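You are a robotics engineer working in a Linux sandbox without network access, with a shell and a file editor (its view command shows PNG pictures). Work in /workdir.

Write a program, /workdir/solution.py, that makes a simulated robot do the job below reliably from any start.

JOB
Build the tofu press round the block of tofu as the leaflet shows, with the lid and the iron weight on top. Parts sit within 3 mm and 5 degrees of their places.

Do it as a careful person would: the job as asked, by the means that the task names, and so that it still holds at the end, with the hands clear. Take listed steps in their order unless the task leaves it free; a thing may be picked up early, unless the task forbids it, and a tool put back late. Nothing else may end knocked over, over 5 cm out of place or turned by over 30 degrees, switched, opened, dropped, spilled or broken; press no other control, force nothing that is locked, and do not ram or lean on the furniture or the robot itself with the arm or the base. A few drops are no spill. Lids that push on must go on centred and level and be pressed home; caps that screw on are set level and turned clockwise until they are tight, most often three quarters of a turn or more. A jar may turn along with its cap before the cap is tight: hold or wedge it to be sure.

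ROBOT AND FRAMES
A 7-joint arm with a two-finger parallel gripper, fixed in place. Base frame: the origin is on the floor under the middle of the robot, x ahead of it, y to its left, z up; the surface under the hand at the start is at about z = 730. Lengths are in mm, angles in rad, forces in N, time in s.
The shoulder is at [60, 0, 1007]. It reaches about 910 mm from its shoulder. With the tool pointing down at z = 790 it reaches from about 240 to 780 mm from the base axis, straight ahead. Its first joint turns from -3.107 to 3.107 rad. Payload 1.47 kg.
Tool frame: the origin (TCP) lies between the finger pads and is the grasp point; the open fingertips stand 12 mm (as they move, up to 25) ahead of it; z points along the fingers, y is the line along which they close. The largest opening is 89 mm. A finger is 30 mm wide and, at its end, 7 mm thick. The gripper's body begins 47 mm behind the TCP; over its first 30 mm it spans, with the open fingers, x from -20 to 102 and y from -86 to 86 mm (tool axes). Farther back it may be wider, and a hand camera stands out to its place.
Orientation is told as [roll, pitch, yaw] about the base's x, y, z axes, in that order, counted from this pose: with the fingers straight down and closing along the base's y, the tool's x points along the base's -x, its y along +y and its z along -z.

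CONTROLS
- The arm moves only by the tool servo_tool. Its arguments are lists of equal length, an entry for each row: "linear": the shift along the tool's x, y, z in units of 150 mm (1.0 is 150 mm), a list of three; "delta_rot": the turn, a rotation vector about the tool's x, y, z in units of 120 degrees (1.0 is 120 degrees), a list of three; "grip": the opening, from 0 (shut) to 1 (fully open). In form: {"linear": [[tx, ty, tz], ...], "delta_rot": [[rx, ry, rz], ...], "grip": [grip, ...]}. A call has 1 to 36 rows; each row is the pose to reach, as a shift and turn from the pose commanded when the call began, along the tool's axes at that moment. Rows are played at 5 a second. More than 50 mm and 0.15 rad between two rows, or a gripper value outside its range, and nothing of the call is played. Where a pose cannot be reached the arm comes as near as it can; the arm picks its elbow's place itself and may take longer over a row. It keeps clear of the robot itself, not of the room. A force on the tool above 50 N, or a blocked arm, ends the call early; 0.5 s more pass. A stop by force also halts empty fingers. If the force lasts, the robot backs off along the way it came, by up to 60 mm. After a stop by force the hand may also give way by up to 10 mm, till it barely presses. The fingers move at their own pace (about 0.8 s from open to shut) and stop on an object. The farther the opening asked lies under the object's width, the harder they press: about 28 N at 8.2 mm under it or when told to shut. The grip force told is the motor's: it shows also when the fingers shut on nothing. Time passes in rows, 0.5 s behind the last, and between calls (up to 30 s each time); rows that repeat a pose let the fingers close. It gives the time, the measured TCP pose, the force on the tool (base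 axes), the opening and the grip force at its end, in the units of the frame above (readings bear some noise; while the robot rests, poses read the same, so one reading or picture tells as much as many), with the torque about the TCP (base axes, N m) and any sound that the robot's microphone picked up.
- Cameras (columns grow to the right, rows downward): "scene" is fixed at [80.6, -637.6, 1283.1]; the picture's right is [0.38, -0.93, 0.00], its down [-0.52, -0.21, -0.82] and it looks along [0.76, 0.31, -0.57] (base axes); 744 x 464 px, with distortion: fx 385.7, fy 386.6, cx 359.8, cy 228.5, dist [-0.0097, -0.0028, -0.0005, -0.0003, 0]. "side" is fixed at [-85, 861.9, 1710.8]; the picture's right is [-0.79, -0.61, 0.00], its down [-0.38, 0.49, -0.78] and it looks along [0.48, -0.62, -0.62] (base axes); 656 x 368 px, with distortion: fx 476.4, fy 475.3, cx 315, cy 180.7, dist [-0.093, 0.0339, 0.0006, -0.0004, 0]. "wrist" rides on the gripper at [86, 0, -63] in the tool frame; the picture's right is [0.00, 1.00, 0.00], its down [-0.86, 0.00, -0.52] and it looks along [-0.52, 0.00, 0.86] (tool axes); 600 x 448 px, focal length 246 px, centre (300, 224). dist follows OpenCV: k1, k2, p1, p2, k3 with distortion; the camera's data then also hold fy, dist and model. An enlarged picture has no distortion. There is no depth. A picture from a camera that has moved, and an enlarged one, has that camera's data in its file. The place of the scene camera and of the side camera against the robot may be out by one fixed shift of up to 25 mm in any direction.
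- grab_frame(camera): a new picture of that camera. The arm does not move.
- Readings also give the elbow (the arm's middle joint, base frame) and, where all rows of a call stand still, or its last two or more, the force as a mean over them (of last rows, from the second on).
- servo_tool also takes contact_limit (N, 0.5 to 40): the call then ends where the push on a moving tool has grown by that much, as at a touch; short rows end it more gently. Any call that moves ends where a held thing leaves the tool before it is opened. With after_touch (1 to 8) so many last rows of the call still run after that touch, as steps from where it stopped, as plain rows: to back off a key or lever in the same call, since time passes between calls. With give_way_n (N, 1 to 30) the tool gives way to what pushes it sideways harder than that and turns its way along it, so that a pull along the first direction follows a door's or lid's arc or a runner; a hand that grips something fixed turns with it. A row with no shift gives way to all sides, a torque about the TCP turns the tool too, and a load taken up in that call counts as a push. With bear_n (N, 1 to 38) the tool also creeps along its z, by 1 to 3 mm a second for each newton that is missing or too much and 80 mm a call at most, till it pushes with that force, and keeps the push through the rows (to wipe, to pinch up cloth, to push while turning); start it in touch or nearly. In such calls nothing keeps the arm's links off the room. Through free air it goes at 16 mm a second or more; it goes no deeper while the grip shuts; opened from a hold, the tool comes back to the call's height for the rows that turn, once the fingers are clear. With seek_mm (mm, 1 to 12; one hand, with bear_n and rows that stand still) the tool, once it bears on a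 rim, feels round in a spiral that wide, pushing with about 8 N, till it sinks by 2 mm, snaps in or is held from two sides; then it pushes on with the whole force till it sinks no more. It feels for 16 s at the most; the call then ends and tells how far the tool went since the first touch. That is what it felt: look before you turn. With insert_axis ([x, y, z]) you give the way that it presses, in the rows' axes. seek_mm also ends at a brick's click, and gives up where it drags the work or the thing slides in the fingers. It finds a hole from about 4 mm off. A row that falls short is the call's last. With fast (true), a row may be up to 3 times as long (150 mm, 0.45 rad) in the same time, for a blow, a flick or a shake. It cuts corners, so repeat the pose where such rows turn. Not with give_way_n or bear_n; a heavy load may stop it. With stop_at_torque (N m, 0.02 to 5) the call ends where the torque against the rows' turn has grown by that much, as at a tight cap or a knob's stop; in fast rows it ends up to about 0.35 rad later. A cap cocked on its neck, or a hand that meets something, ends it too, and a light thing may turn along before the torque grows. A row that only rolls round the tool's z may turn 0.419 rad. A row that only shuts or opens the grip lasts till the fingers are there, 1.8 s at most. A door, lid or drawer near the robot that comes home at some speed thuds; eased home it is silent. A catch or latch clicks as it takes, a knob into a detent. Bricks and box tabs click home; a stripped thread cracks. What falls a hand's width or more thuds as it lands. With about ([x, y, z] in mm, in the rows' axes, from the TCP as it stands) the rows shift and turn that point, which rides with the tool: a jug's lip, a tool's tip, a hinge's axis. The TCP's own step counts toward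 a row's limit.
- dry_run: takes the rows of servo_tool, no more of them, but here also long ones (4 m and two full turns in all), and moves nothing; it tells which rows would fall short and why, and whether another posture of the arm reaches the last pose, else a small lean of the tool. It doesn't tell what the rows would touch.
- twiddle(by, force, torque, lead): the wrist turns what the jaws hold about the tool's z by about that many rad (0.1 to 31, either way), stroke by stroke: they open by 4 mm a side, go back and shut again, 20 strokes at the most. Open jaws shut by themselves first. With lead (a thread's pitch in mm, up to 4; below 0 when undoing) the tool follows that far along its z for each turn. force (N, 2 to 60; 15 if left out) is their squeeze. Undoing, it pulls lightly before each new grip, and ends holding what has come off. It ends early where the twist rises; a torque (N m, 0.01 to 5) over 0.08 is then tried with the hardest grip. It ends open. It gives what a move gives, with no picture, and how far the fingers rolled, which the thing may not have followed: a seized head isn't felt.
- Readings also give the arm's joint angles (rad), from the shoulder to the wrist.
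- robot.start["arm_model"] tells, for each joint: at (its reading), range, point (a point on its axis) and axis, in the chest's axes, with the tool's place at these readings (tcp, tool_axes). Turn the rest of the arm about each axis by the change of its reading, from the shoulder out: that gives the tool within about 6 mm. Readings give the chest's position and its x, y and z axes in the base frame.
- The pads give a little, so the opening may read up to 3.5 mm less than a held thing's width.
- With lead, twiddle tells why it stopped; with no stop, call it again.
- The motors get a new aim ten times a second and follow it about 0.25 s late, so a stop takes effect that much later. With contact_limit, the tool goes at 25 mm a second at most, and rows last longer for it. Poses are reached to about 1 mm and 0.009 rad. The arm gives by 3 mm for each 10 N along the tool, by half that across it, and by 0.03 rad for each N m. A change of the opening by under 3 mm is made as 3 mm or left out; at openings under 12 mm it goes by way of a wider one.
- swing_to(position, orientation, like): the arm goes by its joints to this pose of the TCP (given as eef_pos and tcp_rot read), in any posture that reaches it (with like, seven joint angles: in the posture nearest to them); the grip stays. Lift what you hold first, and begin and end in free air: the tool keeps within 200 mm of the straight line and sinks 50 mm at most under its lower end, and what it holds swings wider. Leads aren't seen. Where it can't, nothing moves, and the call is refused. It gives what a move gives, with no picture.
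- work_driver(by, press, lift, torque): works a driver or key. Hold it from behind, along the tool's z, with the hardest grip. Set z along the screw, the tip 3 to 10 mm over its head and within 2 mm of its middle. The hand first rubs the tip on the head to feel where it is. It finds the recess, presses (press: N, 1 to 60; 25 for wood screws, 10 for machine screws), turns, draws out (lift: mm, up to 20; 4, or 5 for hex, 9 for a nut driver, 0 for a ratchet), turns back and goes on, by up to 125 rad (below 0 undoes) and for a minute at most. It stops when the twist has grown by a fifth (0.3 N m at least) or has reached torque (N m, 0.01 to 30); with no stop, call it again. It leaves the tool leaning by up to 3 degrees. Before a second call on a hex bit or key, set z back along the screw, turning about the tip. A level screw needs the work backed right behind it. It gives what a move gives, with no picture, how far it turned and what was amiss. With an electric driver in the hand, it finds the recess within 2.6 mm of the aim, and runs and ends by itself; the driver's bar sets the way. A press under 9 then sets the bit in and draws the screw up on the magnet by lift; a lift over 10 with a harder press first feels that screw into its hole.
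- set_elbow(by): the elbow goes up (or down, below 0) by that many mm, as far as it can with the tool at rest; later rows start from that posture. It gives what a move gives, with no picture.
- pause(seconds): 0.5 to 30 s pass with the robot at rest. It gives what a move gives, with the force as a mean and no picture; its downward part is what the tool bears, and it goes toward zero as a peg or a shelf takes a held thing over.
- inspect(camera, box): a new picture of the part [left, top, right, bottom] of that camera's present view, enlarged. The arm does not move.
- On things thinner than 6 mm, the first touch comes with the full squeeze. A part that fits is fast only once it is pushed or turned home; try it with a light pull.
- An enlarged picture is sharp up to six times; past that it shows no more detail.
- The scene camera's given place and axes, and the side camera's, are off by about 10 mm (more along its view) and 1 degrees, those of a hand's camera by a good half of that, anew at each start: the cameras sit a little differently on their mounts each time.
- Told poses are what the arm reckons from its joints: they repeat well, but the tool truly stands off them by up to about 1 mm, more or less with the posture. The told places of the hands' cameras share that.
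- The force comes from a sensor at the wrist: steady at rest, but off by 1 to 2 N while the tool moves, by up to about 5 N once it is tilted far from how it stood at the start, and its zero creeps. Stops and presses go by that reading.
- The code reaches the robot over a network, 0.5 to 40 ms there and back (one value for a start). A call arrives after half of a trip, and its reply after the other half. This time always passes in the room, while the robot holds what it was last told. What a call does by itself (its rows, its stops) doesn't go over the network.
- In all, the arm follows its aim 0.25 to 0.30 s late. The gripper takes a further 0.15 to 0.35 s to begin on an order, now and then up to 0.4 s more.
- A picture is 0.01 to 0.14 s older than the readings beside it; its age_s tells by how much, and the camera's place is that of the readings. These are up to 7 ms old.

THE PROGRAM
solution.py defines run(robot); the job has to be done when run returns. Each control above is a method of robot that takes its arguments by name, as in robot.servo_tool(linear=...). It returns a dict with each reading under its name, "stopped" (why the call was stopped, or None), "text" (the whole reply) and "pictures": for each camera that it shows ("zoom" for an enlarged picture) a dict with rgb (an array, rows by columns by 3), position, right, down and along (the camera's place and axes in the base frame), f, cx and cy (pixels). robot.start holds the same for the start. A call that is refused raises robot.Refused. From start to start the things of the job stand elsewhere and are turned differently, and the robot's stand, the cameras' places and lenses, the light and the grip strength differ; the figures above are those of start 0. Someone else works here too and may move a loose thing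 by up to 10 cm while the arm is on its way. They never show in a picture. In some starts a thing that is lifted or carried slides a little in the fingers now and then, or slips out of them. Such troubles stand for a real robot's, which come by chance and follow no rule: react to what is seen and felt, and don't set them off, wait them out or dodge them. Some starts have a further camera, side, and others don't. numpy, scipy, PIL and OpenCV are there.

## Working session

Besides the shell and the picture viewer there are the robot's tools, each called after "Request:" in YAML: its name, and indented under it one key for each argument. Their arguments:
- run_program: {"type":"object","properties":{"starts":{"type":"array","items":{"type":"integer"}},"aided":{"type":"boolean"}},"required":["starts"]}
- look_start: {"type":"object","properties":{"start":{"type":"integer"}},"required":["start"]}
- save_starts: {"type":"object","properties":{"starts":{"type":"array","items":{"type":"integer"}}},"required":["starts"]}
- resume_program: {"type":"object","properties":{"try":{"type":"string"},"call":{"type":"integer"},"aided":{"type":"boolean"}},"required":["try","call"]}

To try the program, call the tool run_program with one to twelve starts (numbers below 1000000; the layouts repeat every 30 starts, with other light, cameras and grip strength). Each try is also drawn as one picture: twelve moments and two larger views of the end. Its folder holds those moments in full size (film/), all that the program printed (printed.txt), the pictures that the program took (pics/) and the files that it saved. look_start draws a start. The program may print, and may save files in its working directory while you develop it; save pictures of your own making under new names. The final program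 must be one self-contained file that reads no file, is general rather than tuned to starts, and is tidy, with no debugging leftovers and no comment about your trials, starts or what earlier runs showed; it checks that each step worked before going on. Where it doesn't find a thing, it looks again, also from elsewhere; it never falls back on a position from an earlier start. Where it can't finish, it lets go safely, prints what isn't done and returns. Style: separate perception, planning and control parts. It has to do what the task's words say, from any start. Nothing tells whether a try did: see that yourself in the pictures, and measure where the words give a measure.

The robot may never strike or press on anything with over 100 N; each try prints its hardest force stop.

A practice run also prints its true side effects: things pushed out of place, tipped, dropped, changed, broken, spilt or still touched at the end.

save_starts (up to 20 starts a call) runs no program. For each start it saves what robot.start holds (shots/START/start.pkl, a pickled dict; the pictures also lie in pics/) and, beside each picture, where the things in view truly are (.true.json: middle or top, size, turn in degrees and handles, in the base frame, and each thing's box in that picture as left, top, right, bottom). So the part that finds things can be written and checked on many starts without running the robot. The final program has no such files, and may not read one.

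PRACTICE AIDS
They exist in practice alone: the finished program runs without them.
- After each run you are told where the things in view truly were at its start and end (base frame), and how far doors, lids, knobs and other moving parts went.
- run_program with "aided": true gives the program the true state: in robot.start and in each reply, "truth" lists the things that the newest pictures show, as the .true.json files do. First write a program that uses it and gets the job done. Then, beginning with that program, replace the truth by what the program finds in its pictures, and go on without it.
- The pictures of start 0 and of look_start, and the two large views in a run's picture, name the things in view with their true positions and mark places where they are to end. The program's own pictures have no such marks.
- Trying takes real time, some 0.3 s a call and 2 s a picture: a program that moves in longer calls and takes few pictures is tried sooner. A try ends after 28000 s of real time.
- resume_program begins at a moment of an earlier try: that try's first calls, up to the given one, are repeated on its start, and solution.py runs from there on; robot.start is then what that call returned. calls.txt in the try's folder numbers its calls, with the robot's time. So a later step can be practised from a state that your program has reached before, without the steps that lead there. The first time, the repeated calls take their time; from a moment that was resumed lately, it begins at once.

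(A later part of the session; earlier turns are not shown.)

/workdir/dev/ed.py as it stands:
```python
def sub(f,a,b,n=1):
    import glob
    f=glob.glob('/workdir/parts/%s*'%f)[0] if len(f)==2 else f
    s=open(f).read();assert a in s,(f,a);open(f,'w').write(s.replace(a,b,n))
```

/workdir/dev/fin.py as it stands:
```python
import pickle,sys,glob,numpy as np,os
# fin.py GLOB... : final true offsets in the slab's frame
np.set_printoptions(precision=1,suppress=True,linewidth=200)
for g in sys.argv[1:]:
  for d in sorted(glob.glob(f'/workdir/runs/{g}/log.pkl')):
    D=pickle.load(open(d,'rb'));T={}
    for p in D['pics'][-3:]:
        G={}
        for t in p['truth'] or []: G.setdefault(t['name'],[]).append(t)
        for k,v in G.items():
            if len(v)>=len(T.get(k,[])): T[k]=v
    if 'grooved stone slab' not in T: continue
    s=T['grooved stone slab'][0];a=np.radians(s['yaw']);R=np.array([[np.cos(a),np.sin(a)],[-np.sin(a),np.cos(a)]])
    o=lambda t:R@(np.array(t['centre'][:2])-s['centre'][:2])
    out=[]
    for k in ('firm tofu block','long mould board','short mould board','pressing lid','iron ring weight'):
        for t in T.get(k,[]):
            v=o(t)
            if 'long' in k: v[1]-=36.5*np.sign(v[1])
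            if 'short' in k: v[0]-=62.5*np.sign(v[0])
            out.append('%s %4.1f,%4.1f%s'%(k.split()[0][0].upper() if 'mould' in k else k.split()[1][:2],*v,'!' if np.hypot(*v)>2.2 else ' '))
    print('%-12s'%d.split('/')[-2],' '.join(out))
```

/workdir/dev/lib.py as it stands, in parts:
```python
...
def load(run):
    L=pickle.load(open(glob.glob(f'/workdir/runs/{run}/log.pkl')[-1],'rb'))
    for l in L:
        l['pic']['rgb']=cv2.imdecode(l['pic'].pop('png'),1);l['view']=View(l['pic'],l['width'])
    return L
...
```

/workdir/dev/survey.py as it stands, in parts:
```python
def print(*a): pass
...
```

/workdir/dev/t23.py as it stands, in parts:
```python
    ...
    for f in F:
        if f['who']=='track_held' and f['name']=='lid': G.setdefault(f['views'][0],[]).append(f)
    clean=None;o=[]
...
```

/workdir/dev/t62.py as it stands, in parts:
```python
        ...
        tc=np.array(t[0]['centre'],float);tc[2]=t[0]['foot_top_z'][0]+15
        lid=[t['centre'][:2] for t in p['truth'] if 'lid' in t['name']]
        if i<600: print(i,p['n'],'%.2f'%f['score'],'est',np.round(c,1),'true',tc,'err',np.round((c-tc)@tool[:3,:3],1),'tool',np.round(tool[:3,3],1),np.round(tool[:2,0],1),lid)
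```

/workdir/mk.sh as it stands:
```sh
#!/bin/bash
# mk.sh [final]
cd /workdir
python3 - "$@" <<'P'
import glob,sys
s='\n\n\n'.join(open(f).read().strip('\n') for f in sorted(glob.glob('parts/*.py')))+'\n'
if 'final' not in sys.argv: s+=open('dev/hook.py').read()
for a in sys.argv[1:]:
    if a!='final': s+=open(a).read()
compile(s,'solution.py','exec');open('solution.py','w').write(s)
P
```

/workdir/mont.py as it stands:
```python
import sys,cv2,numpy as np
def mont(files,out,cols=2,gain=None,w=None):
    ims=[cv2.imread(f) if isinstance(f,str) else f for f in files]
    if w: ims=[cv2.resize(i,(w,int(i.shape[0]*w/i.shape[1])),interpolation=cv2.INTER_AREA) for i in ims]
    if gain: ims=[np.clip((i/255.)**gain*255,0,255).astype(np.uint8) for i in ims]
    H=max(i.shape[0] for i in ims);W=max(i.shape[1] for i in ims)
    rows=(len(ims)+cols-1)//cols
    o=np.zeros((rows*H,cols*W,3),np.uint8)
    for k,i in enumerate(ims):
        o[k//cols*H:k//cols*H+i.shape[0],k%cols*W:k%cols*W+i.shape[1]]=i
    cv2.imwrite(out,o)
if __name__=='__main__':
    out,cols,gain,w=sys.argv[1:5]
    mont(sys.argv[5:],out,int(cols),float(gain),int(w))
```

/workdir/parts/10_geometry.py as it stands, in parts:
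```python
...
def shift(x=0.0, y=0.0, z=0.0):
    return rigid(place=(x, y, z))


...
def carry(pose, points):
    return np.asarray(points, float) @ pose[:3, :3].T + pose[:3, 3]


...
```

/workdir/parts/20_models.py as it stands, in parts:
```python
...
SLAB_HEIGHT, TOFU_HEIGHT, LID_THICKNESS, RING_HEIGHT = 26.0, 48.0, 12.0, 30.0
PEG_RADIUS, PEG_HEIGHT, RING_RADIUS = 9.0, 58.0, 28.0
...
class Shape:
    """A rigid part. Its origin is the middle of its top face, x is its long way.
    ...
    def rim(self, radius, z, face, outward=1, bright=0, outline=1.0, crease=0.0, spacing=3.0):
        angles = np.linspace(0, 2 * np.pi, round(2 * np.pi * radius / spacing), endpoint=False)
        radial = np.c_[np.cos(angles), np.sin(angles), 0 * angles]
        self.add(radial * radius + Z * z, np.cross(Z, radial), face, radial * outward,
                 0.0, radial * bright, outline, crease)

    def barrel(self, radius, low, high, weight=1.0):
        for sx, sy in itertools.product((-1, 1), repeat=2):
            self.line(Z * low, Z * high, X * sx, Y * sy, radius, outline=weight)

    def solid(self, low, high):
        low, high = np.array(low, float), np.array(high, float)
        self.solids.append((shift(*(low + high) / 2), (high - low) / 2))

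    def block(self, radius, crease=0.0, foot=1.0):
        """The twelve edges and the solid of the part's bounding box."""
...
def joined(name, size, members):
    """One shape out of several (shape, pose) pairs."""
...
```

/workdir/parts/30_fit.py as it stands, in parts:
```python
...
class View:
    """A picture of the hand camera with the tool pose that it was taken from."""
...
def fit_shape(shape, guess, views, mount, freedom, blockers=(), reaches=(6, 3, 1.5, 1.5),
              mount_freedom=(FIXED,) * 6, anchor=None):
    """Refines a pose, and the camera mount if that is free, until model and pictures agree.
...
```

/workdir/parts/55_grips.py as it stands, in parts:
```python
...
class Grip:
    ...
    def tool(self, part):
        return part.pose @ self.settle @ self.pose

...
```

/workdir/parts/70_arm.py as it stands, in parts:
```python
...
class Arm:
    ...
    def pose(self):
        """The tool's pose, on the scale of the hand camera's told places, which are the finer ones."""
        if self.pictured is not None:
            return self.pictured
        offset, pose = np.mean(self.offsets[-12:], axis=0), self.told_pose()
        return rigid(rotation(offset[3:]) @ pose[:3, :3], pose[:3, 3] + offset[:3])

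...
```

```bash
cd /workdir/dev; export PYTHONPATH=$PYTHONPATH:/workdir:/workdir/dev; cat > t66.py <<'P'
from lib import *
def mk(r=28,ct=1,cb=1,rb=None,ri=12,zi=0):
    ring = Shape("ring weight", 56,56, 30, tone=-1)
    ring.rim(r, -ct, Z, crease=0.3)
    ring.rim(r, cb - 30, -Z, outline=0.4)
    ring.barrel(r, 2 - 30, -2, 0.6)
    ring.rim(ri, zi, Z, outward=-1, bright=1, outline=0.3, crease=0.3)
    ring.solid((-20, -20, -30), (20, 20, 0))
    return ring
V={'now':mk(),'c2':mk(ct=2,cb=2),'r27.7':mk(27.7),'r27.7c1.5':mk(27.7,1.5,1.5),'r27.5c.5':mk(27.5,.5,.5),'r27.5':mk(27.5)}
E={k:[] for k in V};S={k:[] for k in V}
for d in sorted(glob.glob('/workdir/runs/06[56]_*/log.pkl')):
    run=d.split('/')[-2]
    if '158' in run: continue
    D=pickle.load(open(d,'rb'))
    def view(i):
        l=D['pics'][i];q=dict(l['pic']);q['rgb']=cv2.imdecode(q['png'],1);return View(q,l['width'])
    for f in D['fits']:
        if f['name']=='ring weight' and f['score']>.7 and f['who'] in('track_held','fit_seated'):
            p=D['pics'][f['views'][0]];t=[t for t in p['truth'] or [] if 'ring' in t['name']]
            if not t: continue
            tc=np.array(t[0]['centre'],float);tc[2]=t[0]['foot_top_z'][0]+15;vs=[view(i) for i in f['views']]
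            for k,sh in V.items():
                if f['who']=='track_held':
                    held=f['solids'][0][0]@shift(z=15)
                    g=fit_shape(joined('r',sh.size,[(sh,held)]),f['guess'],vs,f['mount'],f['freedom'],f['blockers'],(6,3,1.5,1.5))
                    e=(carry(g.pose@held,-15*Z)-tc)@vs[0].tool[:3,:3]
                    if abs(e).max()<6: E[k].append(np.r_[e,g.score])
                else:
                    g=fit_shape(sh,f['guess'],vs,f['mount'],f['freedom'],f['blockers'],(5,3,1.5,1.5))
                    S[k].append(np.r_[(carry(g.pose,-15*Z)-tc)@vs[0].tool[:3,:3],g.score,len(vs)])
np.set_printoptions(precision=2)
for k in V:
    s=np.array(S[k]);print(k,'held',np.mean(E[k],0),np.std(E[k],0)[:3],'seated1',s[s[:,4]==1].mean(0)[:4],'seated3',s[s[:,4]>1].mean(0)[:4])
P
python3 t66.py
```

```text
now held [-0.84  0.14  1.3   0.85] [0.61 0.73 0.63] seated1 [-0.8   0.15  2.3   0.89] seated3 [ 0.2  -0.06  1.64  0.76]
c2 held [ 0.27  0.15 -0.01  0.8 ] [0.71 0.75 0.67] seated1 [-0.56  0.15  1.4   0.89] seated3 [ 0.21 -0.04  0.69  0.75]
r27.7 held [-0.12  0.16  0.74  0.84] [0.61 0.73 0.6 ] seated1 [-0.31  0.15  0.53  0.89] seated3 [ 0.21 -0.05  1.09  0.78]
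r27.7c1.5 held [0.39 0.15 0.05 0.82] [0.63 0.75 0.6 ] seated1 [-0.19  0.15  0.08  0.89] seated3 [ 0.22 -0.07  0.62  0.76]
r27.5c.5 held [-0.24  0.15  0.99  0.84] [0.62 0.72 0.57] seated1 [-0.1   0.15 -0.2   0.89] seated3 [ 0.21 -0.04  1.19  0.76]
r27.5 held [0.37 0.16 0.35 0.83] [0.62 0.73 0.6 ] seated1 [ 0.02  0.15 -0.66  0.89] seated3 [ 0.21 -0.04  0.72  0.76]
```

```bash
cd /workdir/dev; export PYTHONPATH=$PYTHONPATH:/workdir:/workdir/dev; python3 - <<'P'
s=open('t66.py').read()
a=s.index('def mk');b=s.index('E={k')
s=s[:a]+'''def mk(l=113,w=61,r=1.5,pr=9):
    lid = Shape("lid", l, w, 12, tone=1).block(radius=r, crease=0.0, foot=0.5)
    lid.tone = 0
    lid.barrel(pr, 3, PEG_HEIGHT - 4, 0.5)
    lid.rim(pr, PEG_HEIGHT - 2.5, Z, outline=0.5, crease=0.3, spacing=2.0)
    lid.rim(pr - 2.5, PEG_HEIGHT, Z, outline=0.5, crease=0.3, spacing=2.0)
    lid.solid((-PEG_RADIUS + 1, -PEG_RADIUS + 1, 0), (PEG_RADIUS - 1, PEG_RADIUS - 1, PEG_HEIGHT - 2.5))
    return lid
V={'now':mk(),'r2.5':mk(r=2.5),'112.4':mk(112.4,60.4),'112.4r2':mk(112.4,60.4,2),'112':mk(112,60)}
'''+s[b:]
s=s.replace("f['name']=='ring weight'","f['name']=='lid'").replace("'ring' in t['name']","'lid' in t['name']").replace("[0]+15","[0]+6").replace("shift(z=15)","shift(z=6)").replace("-15*Z","-6*Z")
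open('t67.py','w').write(s)
P
python3 t67.py
```

```text
now held [-0.48  0.23  1.46  0.83] [0.74 0.8  0.56] seated1 [-1.09  0.1   3.02  0.86] seated3 [0.1  0.03 2.17 0.73]
r2.5 held [-0.04  0.23  0.87  0.81] [0.72 0.8  0.56] seated1 [-0.9   0.13  2.32  0.86] seated3 [0.36 0.02 1.51 0.73]
112.4 held [-0.03  0.23  0.89  0.81] [0.7  0.8  0.56] seated1 [-0.7   0.27  1.68  0.87] seated3 [ 0.27 -0.03  1.52  0.77]
112.4r2 held [0.18 0.23 0.57 0.8 ] [0.73 0.8  0.59] seated1 [-0.6   0.27  1.3   0.87] seated3 [ 0.37 -0.02  1.17  0.78]
112 held [0.26 0.23 0.48 0.79] [0.73 0.8  0.63] seated1 [-0.44  0.26  0.86  0.88] seated3 [ 0.39 -0.04  1.    0.8 ]
```

```bash
cd /workdir; export PYTHONPATH=$PYTHONPATH:/workdir:/workdir/dev; python3 - <<'P'
from ed import sub
sub('20','Shape("lid", 113, 61, LID_THICKNESS, tone=1).block(radius=1.5,','Shape("lid", 112.4, 60.4, LID_THICKNESS, tone=1).block(radius=2.0,')
sub('20','PEG_RADIUS, PEG_HEIGHT, RING_RADIUS = 9.0, 58.0, 28.0','PEG_RADIUS, PEG_HEIGHT, RING_RADIUS = 9.0, 58.0, 27.7')
sub('20','ring.rim(RING_RADIUS, -1.0, Z,','ring.rim(RING_RADIUS, -1.2, Z,')
sub('20','ring.rim(RING_RADIUS, 1.0 - RING_HEIGHT','ring.rim(RING_RADIUS, 1.2 - RING_HEIGHT')
sub('55','(60, 30), 2.0, 0.0)','(60, 30), 2.0, -0.4)')
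sub('55','(68, 14), 3.0, 0.5)','(68, 14), 3.0, 0.0)')
P
grep -n "RING_RADIUS" parts/*.py | cut -c1-170; ./mk.sh
```

```text
parts/20_models.py:11:PEG_RADIUS, PEG_HEIGHT, RING_RADIUS = 9.0, 58.0, 27.7
parts/20_models.py:158:    ring = Shape("ring weight", 2 * RING_RADIUS, 2 * RING_RADIUS, RING_HEIGHT, tone=-1)
parts/20_models.py:159:    ring.rim(RING_RADIUS, -1.2, Z, crease=0.3)
parts/20_models.py:160:    ring.rim(RING_RADIUS, 1.2 - RING_HEIGHT, -Z, outline=0.4)
parts/20_models.py:161:    ring.barrel(RING_RADIUS, 2 - RING_HEIGHT, -2, 0.6)
parts/55_grips.py:123:        reach, span = (RING_RADIUS, 0) if is_round else np.abs([outward @ shape.size, along @ shape.size]) / 2
```

Request:
run_program:
  starts: [158,168,169,180,181,182,183,184,185,186,187,188]
  aided: true

```text
start 158: the program ran to its end; ended at 479 s after 298 calls; force stops 0; side effects: none; picture: runs/069_start158/film.png
truly, at the start (base frame, mm): grooved stone slab middle [671.0, 121.0, 743.0], turned -168.0 degrees; firm tofu block middle [549.0, -258.0, 758.0], turned -11.0 degrees; long mould board middle [573.0, 320.0, 777.0], turned -89.0 degrees; short mould board middle [469.0, 318.0, 773.0], turned -89.0 degrees; long mould board middle [625.0, 320.0, 777.0], turned -89.0 degrees; short mould board middle [521.0, 319.0, 773.0], turned -89.0 degrees; pressing lid middle [475.0, 142.0, 765.0], turned 34.0 degrees; iron ring weight middle [687.0, -292.0, 745.0], turned 56.0 degrees; board holder middle [547.0, 319.0, 740.0], turned -89.0 degrees; blue tofu plate middle [555.0, -140.0, 734.0], turned -90.0 degrees
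truly, at the end (base frame, mm): grooved stone slab middle [671.0, 121.0, 743.0], turned -168.0 degrees; firm tofu block middle [672.0, 121.0, 780.0], turned 12.0 degrees; long mould board middle [664.0, 157.0, 787.0], turned -168.0 degrees; short mould board middle [733.0, 134.0, 791.0], turned -78.0 degrees; long mould board middle [679.0, 85.0, 787.0], turned -168.0 degrees; short mould board middle [611.0, 108.0, 791.0], turned -78.0 degrees; pressing lid middle [672.0, 121.0, 839.0], turned 13.0 degrees; iron ring weight middle [672.0, 121.0, 831.0], turned 15.0 degrees; leaflet middle [934.0, 24.0, 863.0], turned -92.0 degrees; board holder middle [547.0, 319.0, 740.0], turned -90.0 degrees; blue tofu plate middle [555.0, -140.0, 734.0], turned -90.0 degrees
Done: the press is built, with the lid and the weight on top.

start 168: the program ran to its end; ended at 635 s after 420 calls; force stops 0; side effects: none; picture: runs/069_start168/film.png
truly, at the start (base frame, mm): grooved stone slab middle [636.0, 114.0, 743.0], turned -10.0 degrees; firm tofu block middle [853.0, -229.0, 754.0], turned -86.0 degrees; long mould board middle [542.0, 350.0, 777.0], turned -75.0 degrees; short mould board middle [442.0, 323.0, 773.0], turned -75.0 degrees; long mould board middle [593.0, 363.0, 777.0], turned -75.0 degrees; short mould board middle [492.0, 337.0, 773.0], turned -75.0 degrees; pressing lid middle [739.0, -100.0, 765.0], turned 123.0 degrees; iron ring weight middle [517.0, -317.0, 745.0], turned -93.0 degrees; board holder middle [517.0, 343.0, 740.0], turned -75.0 degrees
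truly, at the end (base frame, mm): grooved stone slab middle [636.0, 114.0, 743.0], turned -10.0 degrees; firm tofu block middle [636.0, 114.0, 780.0], turned -10.0 degrees; long mould board middle [643.0, 150.0, 787.0], turned 170.0 degrees; short mould board middle [698.0, 103.0, 791.0], turned -100.0 degrees; long mould board middle [630.0, 78.0, 787.0], turned 170.0 degrees; short mould board middle [575.0, 125.0, 791.0], turned -100.0 degrees; pressing lid middle [636.0, 113.0, 839.0], turned 170.0 degrees; iron ring weight middle [636.0, 113.0, 831.0], turned 24.0 degrees; leaflet middle [935.0, 62.0, 863.0], turned -90.0 degrees; blue tofu plate middle [555.0, -140.0, 734.0], turned -90.0 degrees; board holder middle [517.0, 343.0, 740.0], turned -75.0 degrees
Trying again: the tofu lies farther off than it seemed.
Trying again: the tofu is not where it was.
Done: the press is built, with the lid and the weight on top.

start 169: the program ran to its end; ended at 511 s after 321 calls; force stops 0; side effects: none; picture: runs/069_start169/film.png
truly, at the start (base frame, mm): grooved stone slab middle [587.0, 53.0, 743.0], turned -132.0 degrees; firm tofu block middle [451.0, -150.0, 760.0], turned -151.0 degrees; long mould board middle [592.0, 324.0, 777.0], turned -118.0 degrees; short mould board middle [500.0, 373.0, 773.0], turned -118.0 degrees; long mould board middle [638.0, 300.0, 777.0], turned -118.0 degrees; short mould board middle [546.0, 348.0, 773.0], turned -118.0 degrees; pressing lid middle [751.0, -281.0, 765.0], turned 39.0 degrees; iron ring weight middle [616.0, -342.0, 745.0], turned 96.0 degrees; board holder middle [569.0, 336.0, 740.0], turned -118.0 degrees
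truly, at the end (base frame, mm): grooved stone slab middle [587.0, 53.0, 743.0], turned -132.0 degrees; firm tofu block middle [588.0, 52.0, 780.0], turned -132.0 degrees; long mould board middle [614.0, 28.0, 787.0], turned -132.0 degrees; short mould board middle [628.0, 99.0, 791.0], turned 138.0 degrees; long mould board middle [559.0, 77.0, 787.0], turned -132.0 degrees; short mould board middle [544.0, 6.0, 791.0], turned 138.0 degrees; pressing lid middle [586.0, 53.0, 839.0], turned 47.0 degrees; iron ring weight middle [586.0, 53.0, 831.0], turned 85.0 degrees; blue tofu plate middle [539.0, -178.0, 734.0], turned -83.0 degrees; leaflet middle [923.0, 16.0, 863.0], turned -94.0 degrees; board holder middle [569.0, 336.0, 740.0], turned -118.0 degrees
Trying again: the short board slipped out of the fingers.
Done: the press is built, with the lid and the weight on top.

start 180: the program ran to its end; ended at 450 s after 291 calls; force stops 0; side effects: none; picture: runs/069_start180/film.png
truly, at the start (base frame, mm): grooved stone slab middle [660.0, 30.0, 743.0], turned 66.0 degrees; firm tofu block middle [387.0, 31.0, 754.0], turned -17.0 degrees; long mould board middle [658.0, 294.0, 777.0], turned -121.0 degrees; short mould board middle [569.0, 347.0, 773.0], turned -121.0 degrees; long mould board middle [703.0, 268.0, 777.0], turned -121.0 degrees; short mould board middle [613.0, 320.0, 773.0], turned -121.0 degrees; pressing lid middle [682.0, -251.0, 765.0], turned -84.0 degrees; iron ring weight middle [601.0, -315.0, 745.0], turned 179.0 degrees; blue tofu plate middle [555.0, -190.0, 734.0], turned -90.0 degrees
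truly, at the end (base frame, mm): grooved stone slab middle [660.0, 30.0, 743.0], turned 66.0 degrees; firm tofu block middle [660.0, 29.0, 780.0], turned 66.0 degrees; long mould board middle [693.0, 15.0, 787.0], turned -114.0 degrees; short mould board middle [685.0, 87.0, 791.0], turned 155.0 degrees; long mould board middle [626.0, 46.0, 787.0], turned -114.0 degrees; short mould board middle [634.0, -26.0, 791.0], turned 155.0 degrees; pressing lid middle [659.0, 30.0, 839.0], turned -114.0 degrees; iron ring weight middle [659.0, 30.0, 831.0], turned -180.0 degrees; leaflet middle [926.0, -17.0, 863.0], turned -90.0 degrees; blue tofu plate middle [555.0, -190.0, 734.0], turned -90.0 degrees; board holder middle [636.0, 307.0, 740.0], turned -121.0 degrees
Done: the press is built, with the lid and the weight on top.

start 181: the program ran to its end; ended at 538 s after 339 calls; force stops 0; side effects: none; picture: runs/069_start181/film.png
truly, at the start (base frame, mm): grooved stone slab middle [467.0, 138.0, 743.0], turned -108.0 degrees; firm tofu block middle [441.0, -81.0, 762.0], turned 147.0 degrees; long mould board middle [535.0, 436.0, 777.0], turned -61.0 degrees; short mould board middle [443.0, 386.0, 773.0], turned -61.0 degrees; long mould board middle [580.0, 461.0, 777.0], turned -61.0 degrees; short mould board middle [489.0, 411.0, 773.0], turned -61.0 degrees; pressing lid middle [751.0, -153.0, 765.0], turned 135.0 degrees; iron ring weight middle [657.0, 183.0, 745.0], turned -49.0 degrees; blue tofu plate middle [498.0, -111.0, 734.0], turned -87.0 degrees
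truly, at the end (base frame, mm): grooved stone slab middle [467.0, 138.0, 743.0], turned -108.0 degrees; firm tofu block middle [467.0, 138.0, 780.0], turned -108.0 degrees; long mould board middle [502.0, 126.0, 787.0], turned -108.0 degrees; short mould board middle [487.0, 197.0, 791.0], turned 162.0 degrees; long mould board middle [432.0, 149.0, 787.0], turned -108.0 degrees; short mould board middle [447.0, 78.0, 791.0], turned 162.0 degrees; pressing lid middle [466.0, 138.0, 839.0], turned -108.0 degrees; iron ring weight middle [465.0, 138.0, 831.0], turned -82.0 degrees; blue tofu plate middle [499.0, -111.0, 734.0], turned -87.0 degrees; board holder middle [510.0, 422.0, 740.0], turned -61.0 degrees
Done: the press is built, with the lid and the weight on top.

start 182: the program ran to its end; ended at 497 s after 311 calls; force stops 0; side effects: none; picture: runs/069_start182/film.png
truly, at the start (base frame, mm): grooved stone slab middle [513.0, 75.0, 743.0], turned -27.0 degrees; firm tofu block middle [410.0, -113.0, 763.0], turned 116.0 degrees; long mould board middle [617.0, 339.0, 777.0], turned -93.0 degrees; short mould board middle [514.0, 345.0, 773.0], turned -93.0 degrees; long mould board middle [669.0, 336.0, 777.0], turned -93.0 degrees; short mould board middle [566.0, 342.0, 773.0], turned -93.0 degrees; pressing lid middle [748.0, -180.0, 765.0], turned 85.0 degrees; iron ring weight middle [716.0, 55.0, 745.0], turned -75.0 degrees; blue tofu plate middle [454.0, -153.0, 734.0], turned -98.0 degrees
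truly, at the end (base frame, mm): grooved stone slab middle [513.0, 75.0, 743.0], turned -27.0 degrees; firm tofu block middle [513.0, 74.0, 780.0], turned 153.0 degrees; long mould board middle [530.0, 107.0, 787.0], turned 153.0 degrees; short mould board middle [569.0, 47.0, 791.0], turned -117.0 degrees; long mould board middle [497.0, 42.0, 787.0], turned -27.0 degrees; short mould board middle [459.0, 104.0, 791.0], turned -117.0 degrees; pressing lid middle [513.0, 75.0, 839.0], turned 153.0 degrees; iron ring weight middle [513.0, 74.0, 831.0], turned -22.0 degrees; blue tofu plate middle [454.0, -153.0, 734.0], turned -98.0 degrees; board holder middle [592.0, 341.0, 740.0], turned -93.0 degrees; leaflet middle [923.0, 55.0, 863.0], turned -96.0 degrees
Trying again: the lid is not where it was.
Done: the press is built, with the lid and the weight on top.

start 183: the program ran to its end; ended at 493 s after 293 calls; force stops 0; side effects: none; picture: runs/069_start183/film.png
truly, at the start (base frame, mm): grooved stone slab middle [511.0, -15.0, 743.0], turned 173.0 degrees; firm tofu block middle [746.0, 31.0, 754.0], turned 111.0 degrees; long mould board middle [637.0, 244.0, 777.0], turned -115.0 degrees; short mould board middle [542.0, 288.0, 773.0], turned -115.0 degrees; long mould board middle [684.0, 223.0, 777.0], turned -115.0 degrees; short mould board middle [590.0, 266.0, 773.0], turned -115.0 degrees; pressing lid middle [842.0, -353.0, 765.0], turned -172.0 degrees; iron ring weight middle [664.0, -271.0, 745.0], turned 110.0 degrees; board holder middle [613.0, 255.0, 740.0], turned -115.0 degrees
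truly, at the end (base frame, mm): grooved stone slab middle [511.0, -15.0, 743.0], turned 173.0 degrees; firm tofu block middle [511.0, -15.0, 780.0], turned 173.0 degrees; long mould board middle [507.0, -51.0, 787.0], turned 173.0 degrees; short mould board middle [574.0, -23.0, 791.0], turned -98.0 degrees; long mould board middle [516.0, 21.0, 787.0], turned 173.0 degrees; short mould board middle [450.0, -6.0, 791.0], turned -98.0 degrees; pressing lid middle [511.0, -16.0, 839.0], turned 173.0 degrees; iron ring weight middle [511.0, -16.0, 831.0], turned -146.0 degrees; blue tofu plate middle [555.0, -240.0, 734.0], turned -90.0 degrees; board holder middle [613.0, 255.0, 740.0], turned -115.0 degrees; leaflet middle [921.0, -52.0, 863.0], turned -88.0 degrees
Trying again: a move ended early (stopped in row 2: the held thing left the tool; the commanded pose is now the measured one).
Done: the press is built, with the lid and the weight on top.

start 184: the program ran to its end; ended at 481 s after 313 calls; force stops 0; side effects: none; picture: runs/069_start184/film.png
truly, at the start (base frame, mm): grooved stone slab middle [580.0, 90.0, 743.0], turned -90.0 degrees; firm tofu block middle [377.0, -43.0, 754.0], turned -30.0 degrees; long mould board middle [561.0, 328.0, 777.0], turned -76.0 degrees; short mould board middle [460.0, 303.0, 773.0], turned -76.0 degrees; long mould board middle [612.0, 341.0, 777.0], turned -76.0 degrees; short mould board middle [511.0, 316.0, 773.0], turned -76.0 degrees; pressing lid middle [742.0, 116.0, 765.0], turned -62.0 degrees; iron ring weight middle [737.0, -301.0, 745.0], turned 43.0 degrees; board holder middle [536.0, 322.0, 740.0], turned -76.0 degrees
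truly, at the end (base frame, mm): grooved stone slab middle [580.0, 90.0, 743.0], turned -90.0 degrees; firm tofu block middle [580.0, 90.0, 780.0], turned 90.0 degrees; long mould board middle [617.0, 90.0, 787.0], turned -90.0 degrees; short mould board middle [580.0, 152.0, 791.0], turned -180.0 degrees; long mould board middle [544.0, 89.0, 787.0], turned -90.0 degrees; short mould board middle [581.0, 27.0, 791.0], turned -179.0 degrees; pressing lid middle [580.0, 91.0, 839.0], turned -91.0 degrees; iron ring weight middle [580.0, 91.0, 831.0], turned 68.0 degrees; blue tofu plate middle [555.0, -140.0, 734.0], turned -90.0 degrees; board holder middle [535.0, 322.0, 740.0], turned -76.0 degrees; leaflet middle [919.0, 11.0, 863.0], turned -91.0 degrees
Trying again: the tofu slipped out of the fingers.
Done: the press is built, with the lid and the weight on top.

start 185: the program ran to its end; ended at 567 s after 379 calls; force stops 0; side effects: none; picture: runs/069_start185/film.png
truly, at the start (base frame, mm): grooved stone slab middle [397.0, -15.0, 743.0], turned 120.0 degrees; firm tofu block middle [839.0, -363.0, 754.0], turned 124.0 degrees; long mould board middle [678.0, 247.0, 777.0], turned -106.0 degrees; short mould board middle [578.0, 276.0, 773.0], turned -106.0 degrees; long mould board middle [728.0, 233.0, 777.0], turned -106.0 degrees; short mould board middle [628.0, 262.0, 773.0], turned -106.0 degrees; pressing lid middle [745.0, -133.0, 765.0], turned -139.0 degrees; iron ring weight middle [607.0, 1.0, 745.0], turned 65.0 degrees; board holder middle [653.0, 254.0, 740.0], turned -106.0 degrees
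truly, at the end (base frame, mm): grooved stone slab middle [397.0, -15.0, 743.0], turned 120.0 degrees; firm tofu block middle [396.0, -14.0, 780.0], turned 120.0 degrees; long mould board middle [428.0, 4.0, 787.0], turned 120.0 degrees; short mould board middle [428.0, -69.0, 791.0], turned -150.0 degrees; long mould board middle [365.0, -33.0, 787.0], turned -60.0 degrees; short mould board middle [366.0, 40.0, 791.0], turned -150.0 degrees; pressing lid middle [396.0, -15.0, 839.0], turned -60.0 degrees; iron ring weight middle [396.0, -15.0, 831.0], turned 93.0 degrees; blue tofu plate middle [555.0, -240.0, 734.0], turned -90.0 degrees; board holder middle [652.0, 255.0, 740.0], turned -107.0 degrees
Trying again: a move ended early (stopped in row 4: the held thing left the tool; the commanded pose is now the measured one).
Trying again: the lid does not sit in its place.
Done: the press is built, with the lid and the weight on top.

start 186: the program ran to its end; ended at 602 s after 359 calls; force stops 0; side effects: none; picture: runs/069_start186/film.png
truly, at the start (base frame, mm): grooved stone slab middle [513.0, -2.0, 743.0], turned 2.0 degrees; firm tofu block middle [498.0, -279.0, 760.0], turned -70.0 degrees; long mould board middle [690.0, 224.0, 777.0], turned -91.0 degrees; short mould board middle [586.0, 227.0, 773.0], turned -91.0 degrees; long mould board middle [742.0, 223.0, 777.0], turned -91.0 degrees; short mould board middle [638.0, 226.0, 773.0], turned -91.0 degrees; pressing lid middle [732.0, -29.0, 765.0], turned 87.0 degrees; iron ring weight middle [742.0, -256.0, 745.0], turned -83.0 degrees; board holder middle [664.0, 225.0, 740.0], turned -91.0 degrees
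truly, at the end (base frame, mm): grooved stone slab middle [513.0, -2.0, 743.0], turned 2.0 degrees; firm tofu block middle [512.0, -3.0, 780.0], turned 1.0 degrees; long mould board middle [512.0, 35.0, 787.0], turned -178.0 degrees; short mould board middle [575.0, 1.0, 791.0], turned 92.0 degrees; long mould board middle [514.0, -38.0, 787.0], turned 2.0 degrees; short mould board middle [450.0, -3.0, 791.0], turned 92.0 degrees; pressing lid middle [513.0, -1.0, 839.0], turned 2.0 degrees; iron ring weight middle [513.0, -1.0, 831.0], turned -159.0 degrees; board holder middle [662.0, 225.0, 740.0], turned -92.0 degrees; blue tofu plate middle [596.0, -279.0, 734.0], turned -117.0 degrees; leaflet middle [921.0, -48.0, 863.0], turned -83.0 degrees
Trying again: the tofu is not where it was.
Trying again: the tofu slipped out of the fingers.
Trying again: the long board slipped out of the fingers.
Trying again: the ring weight slipped out of the fingers.
Done: the press is built, with the lid and the weight on top.

start 187: the program ran to its end; ended at 486 s after 310 calls; force stops 0; side effects: none; picture: runs/069_start187/film.png
truly, at the start (base frame, mm): grooved stone slab middle [549.0, 39.0, 743.0], turned -76.0 degrees; firm tofu block middle [709.0, 92.0, 754.0], turned 87.0 degrees; long mould board middle [511.0, 326.0, 777.0], turned -69.0 degrees; short mould board middle [414.0, 288.0, 773.0], turned -69.0 degrees; long mould board middle [560.0, 345.0, 777.0], turned -69.0 degrees; short mould board middle [463.0, 307.0, 773.0], turned -69.0 degrees; pressing lid middle [718.0, -100.0, 765.0], turned 130.0 degrees; iron ring weight middle [814.0, -256.0, 745.0], turned 171.0 degrees; blue tofu plate middle [555.0, -190.0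, 734.0], turned -90.0 degrees; board holder middle [487.0, 316.0, 740.0], turned -69.0 degrees
truly, at the end (base frame, mm): grooved stone slab middle [549.0, 39.0, 743.0], turned -76.0 degrees; firm tofu block middle [549.0, 39.0, 780.0], turned -76.0 degrees; long mould board middle [584.0, 49.0, 787.0], turned 104.0 degrees; short mould board middle [565.0, -21.0, 791.0], turned -166.0 degrees; long mould board middle [514.0, 30.0, 787.0], turned 104.0 degrees; short mould board middle [534.0, 100.0, 791.0], turned -165.0 degrees; pressing lid middle [549.0, 39.0, 839.0], turned 103.0 degrees; iron ring weight middle [548.0, 39.0, 831.0], turned -174.0 degrees; blue tofu plate middle [555.0, -190.0, 734.0], turned -90.0 degrees; board holder middle [487.0, 316.0, 740.0], turned -69.0 degrees; leaflet middle [927.0, 57.0, 863.0], turned -95.0 degrees
Done: the press is built, with the lid and the weight on top.

start 188: the program ran to its end; ended at 566 s after 347 calls; force stops 0; side effects: none; picture: runs/069_start188/film.png
truly, at the start (base frame, mm): grooved stone slab middle [671.0, 121.0, 743.0], turned -168.0 degrees; firm tofu block middle [549.0, -258.0, 758.0], turned -11.0 degrees; long mould board middle [573.0, 320.0, 777.0], turned -89.0 degrees; short mould board middle [469.0, 318.0, 773.0], turned -89.0 degrees; long mould board middle [625.0, 320.0, 777.0], turned -89.0 degrees; short mould board middle [521.0, 319.0, 773.0], turned -89.0 degrees; pressing lid middle [475.0, 142.0, 765.0], turned 34.0 degrees; iron ring weight middle [687.0, -292.0, 745.0], turned 56.0 degrees; board holder middle [547.0, 319.0, 740.0], turned -89.0 degrees; blue tofu plate middle [555.0, -140.0, 734.0], turned -90.0 degrees
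truly, at the end (base frame, mm): grooved stone slab middle [671.0, 121.0, 743.0], turned -168.0 degrees; firm tofu block middle [670.0, 121.0, 780.0], turned 12.0 degrees; long mould board middle [664.0, 156.0, 787.0], turned -168.0 degrees; short mould board middle [733.0, 133.0, 791.0], turned 102.0 degrees; long mould board middle [679.0, 85.0, 787.0], turned -168.0 degrees; short mould board middle [610.0, 108.0, 791.0], turned 102.0 degrees; pressing lid middle [671.0, 122.0, 839.0], turned 12.0 degrees; iron ring weight middle [671.0, 121.0, 831.0], turned 177.0 degrees; leaflet middle [934.0, 24.0, 863.0], turned -92.0 degrees; board holder middle [545.0, 319.0, 740.0], turned -90.0 degrees; blue tofu plate middle [555.0, -140.0, 734.0], turned -90.0 degrees
Trying again: the ring weight does not sit in its place.
Done: the press is built, with the lid and the weight on top.
```

```bash
cd /workdir; ls; cat mk.sh; wc -l parts/*.py; export PYTHONPATH=$PYTHONPATH:/workdir:/workdir/dev; python3 dev/fin.py '069_*'
```

```text
cl
dev
lg
mk.sh
mont.py
parts
parts_bak42
parts_bak52
parts_bak54
parts_bak63
parts_old
pics
runs
shots
sm
solution.py
solution_safe55.py
st.py
st2.py
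start0
#!/bin/bash
# mk.sh [final]
cd /workdir
python3 - "$@" <<'P'
import glob,sys
s='\n\n\n'.join(open(f).read().strip('\n') for f in sorted(glob.glob('parts/*.py')))+'\n'
if 'final' not in sys.argv: s+=open('dev/hook.py').read()
for a in sys.argv[1:]:
    if a!='final': s+=open(a).read()
compile(s,'solution.py','exec');open('solution.py','w').write(s)
P
   120 parts/10_geometry.py
   216 parts/20_models.py
   205 parts/30_fit.py
    59 parts/35_colour.py
   187 parts/40_find.py
   431 parts/45_scene.py
    93 parts/50_kin.py
   146 parts/55_grips.py
   260 parts/60_plan.py
   167 parts/70_arm.py
   483 parts/80_job.py
  2367 total
069_start158 to -1.0, 0.2  L -0.6,-0.2  L -0.3, 0.4  S -0.8, 0.2  S -1.1, 0.2  li -1.0, 0.2  ri -1.0, 0.2 
069_start168 to  0.0, 0.0  L  0.6, 0.2  L  0.3, 0.0  S  0.5,-0.1  S  0.5, 0.2  li  0.2,-1.0  ri  0.2,-1.0 
069_start169 to  0.1, 1.4  L  0.5, 0.3  L  0.9,-0.4  S  0.9,-0.3  S  1.2,-0.5  li  0.7,-0.7  ri  0.7,-0.7 
069_start180 to -0.9,-0.4  L -0.3, 0.3  L  0.8, 1.1  S -0.3, 0.3  S  0.8, 1.0  li -0.4, 0.9  ri -0.4, 0.9 
069_start181 to  0.0, 0.0  L  0.6, 0.5  L  0.4,-0.2  S  0.2, 0.8  S  0.7,-0.5  li  0.3,-1.0  ri  0.6,-1.9 
069_start182 to  0.5,-0.9  L  0.6,-0.3  L  0.7,-0.2  S  0.1, 0.5  S  1.2, 1.3  li  0.0, 0.0  ri  0.5,-0.9 
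069_start183 to  0.0, 0.0  L -0.4,-0.3  L -0.6, 0.2  S -1.0, 0.3  S -0.9,-1.5  li -0.1, 1.0  ri -0.1, 1.0 
069_start184 to  0.0, 0.0  L  0.0, 0.5  L  1.0, 0.5  S  0.5, 0.0  S  0.5, 1.0  li -1.0, 0.0  ri -1.0, 0.0 
069_start185 to  1.4, 0.4  L  1.0, 0.2  L  0.4, 0.2  S  0.2, 0.2  S  0.6,-0.7  li  0.5, 0.9  ri  0.5, 0.9 
069_start186 to -1.0,-1.0  L  0.3, 0.5  L -0.3, 0.5  S -0.4, 0.8  S -0.5, 1.2  li  0.0, 1.0  ri  0.0, 1.0 
069_start187 to  0.0, 0.0  L -1.2,-0.1  L  0.3, 0.4  S -0.4, 1.0  S -0.3, 0.2  li  0.0, 0.0  ri -0.2,-1.0 
069_start188 to  1.0,-0.2  L -0.4, 0.8  L -0.3, 0.4  S -0.6, 1.2  S -0.1, 0.0  li -0.2,-1.0  ri  0.0, 0.0 
```

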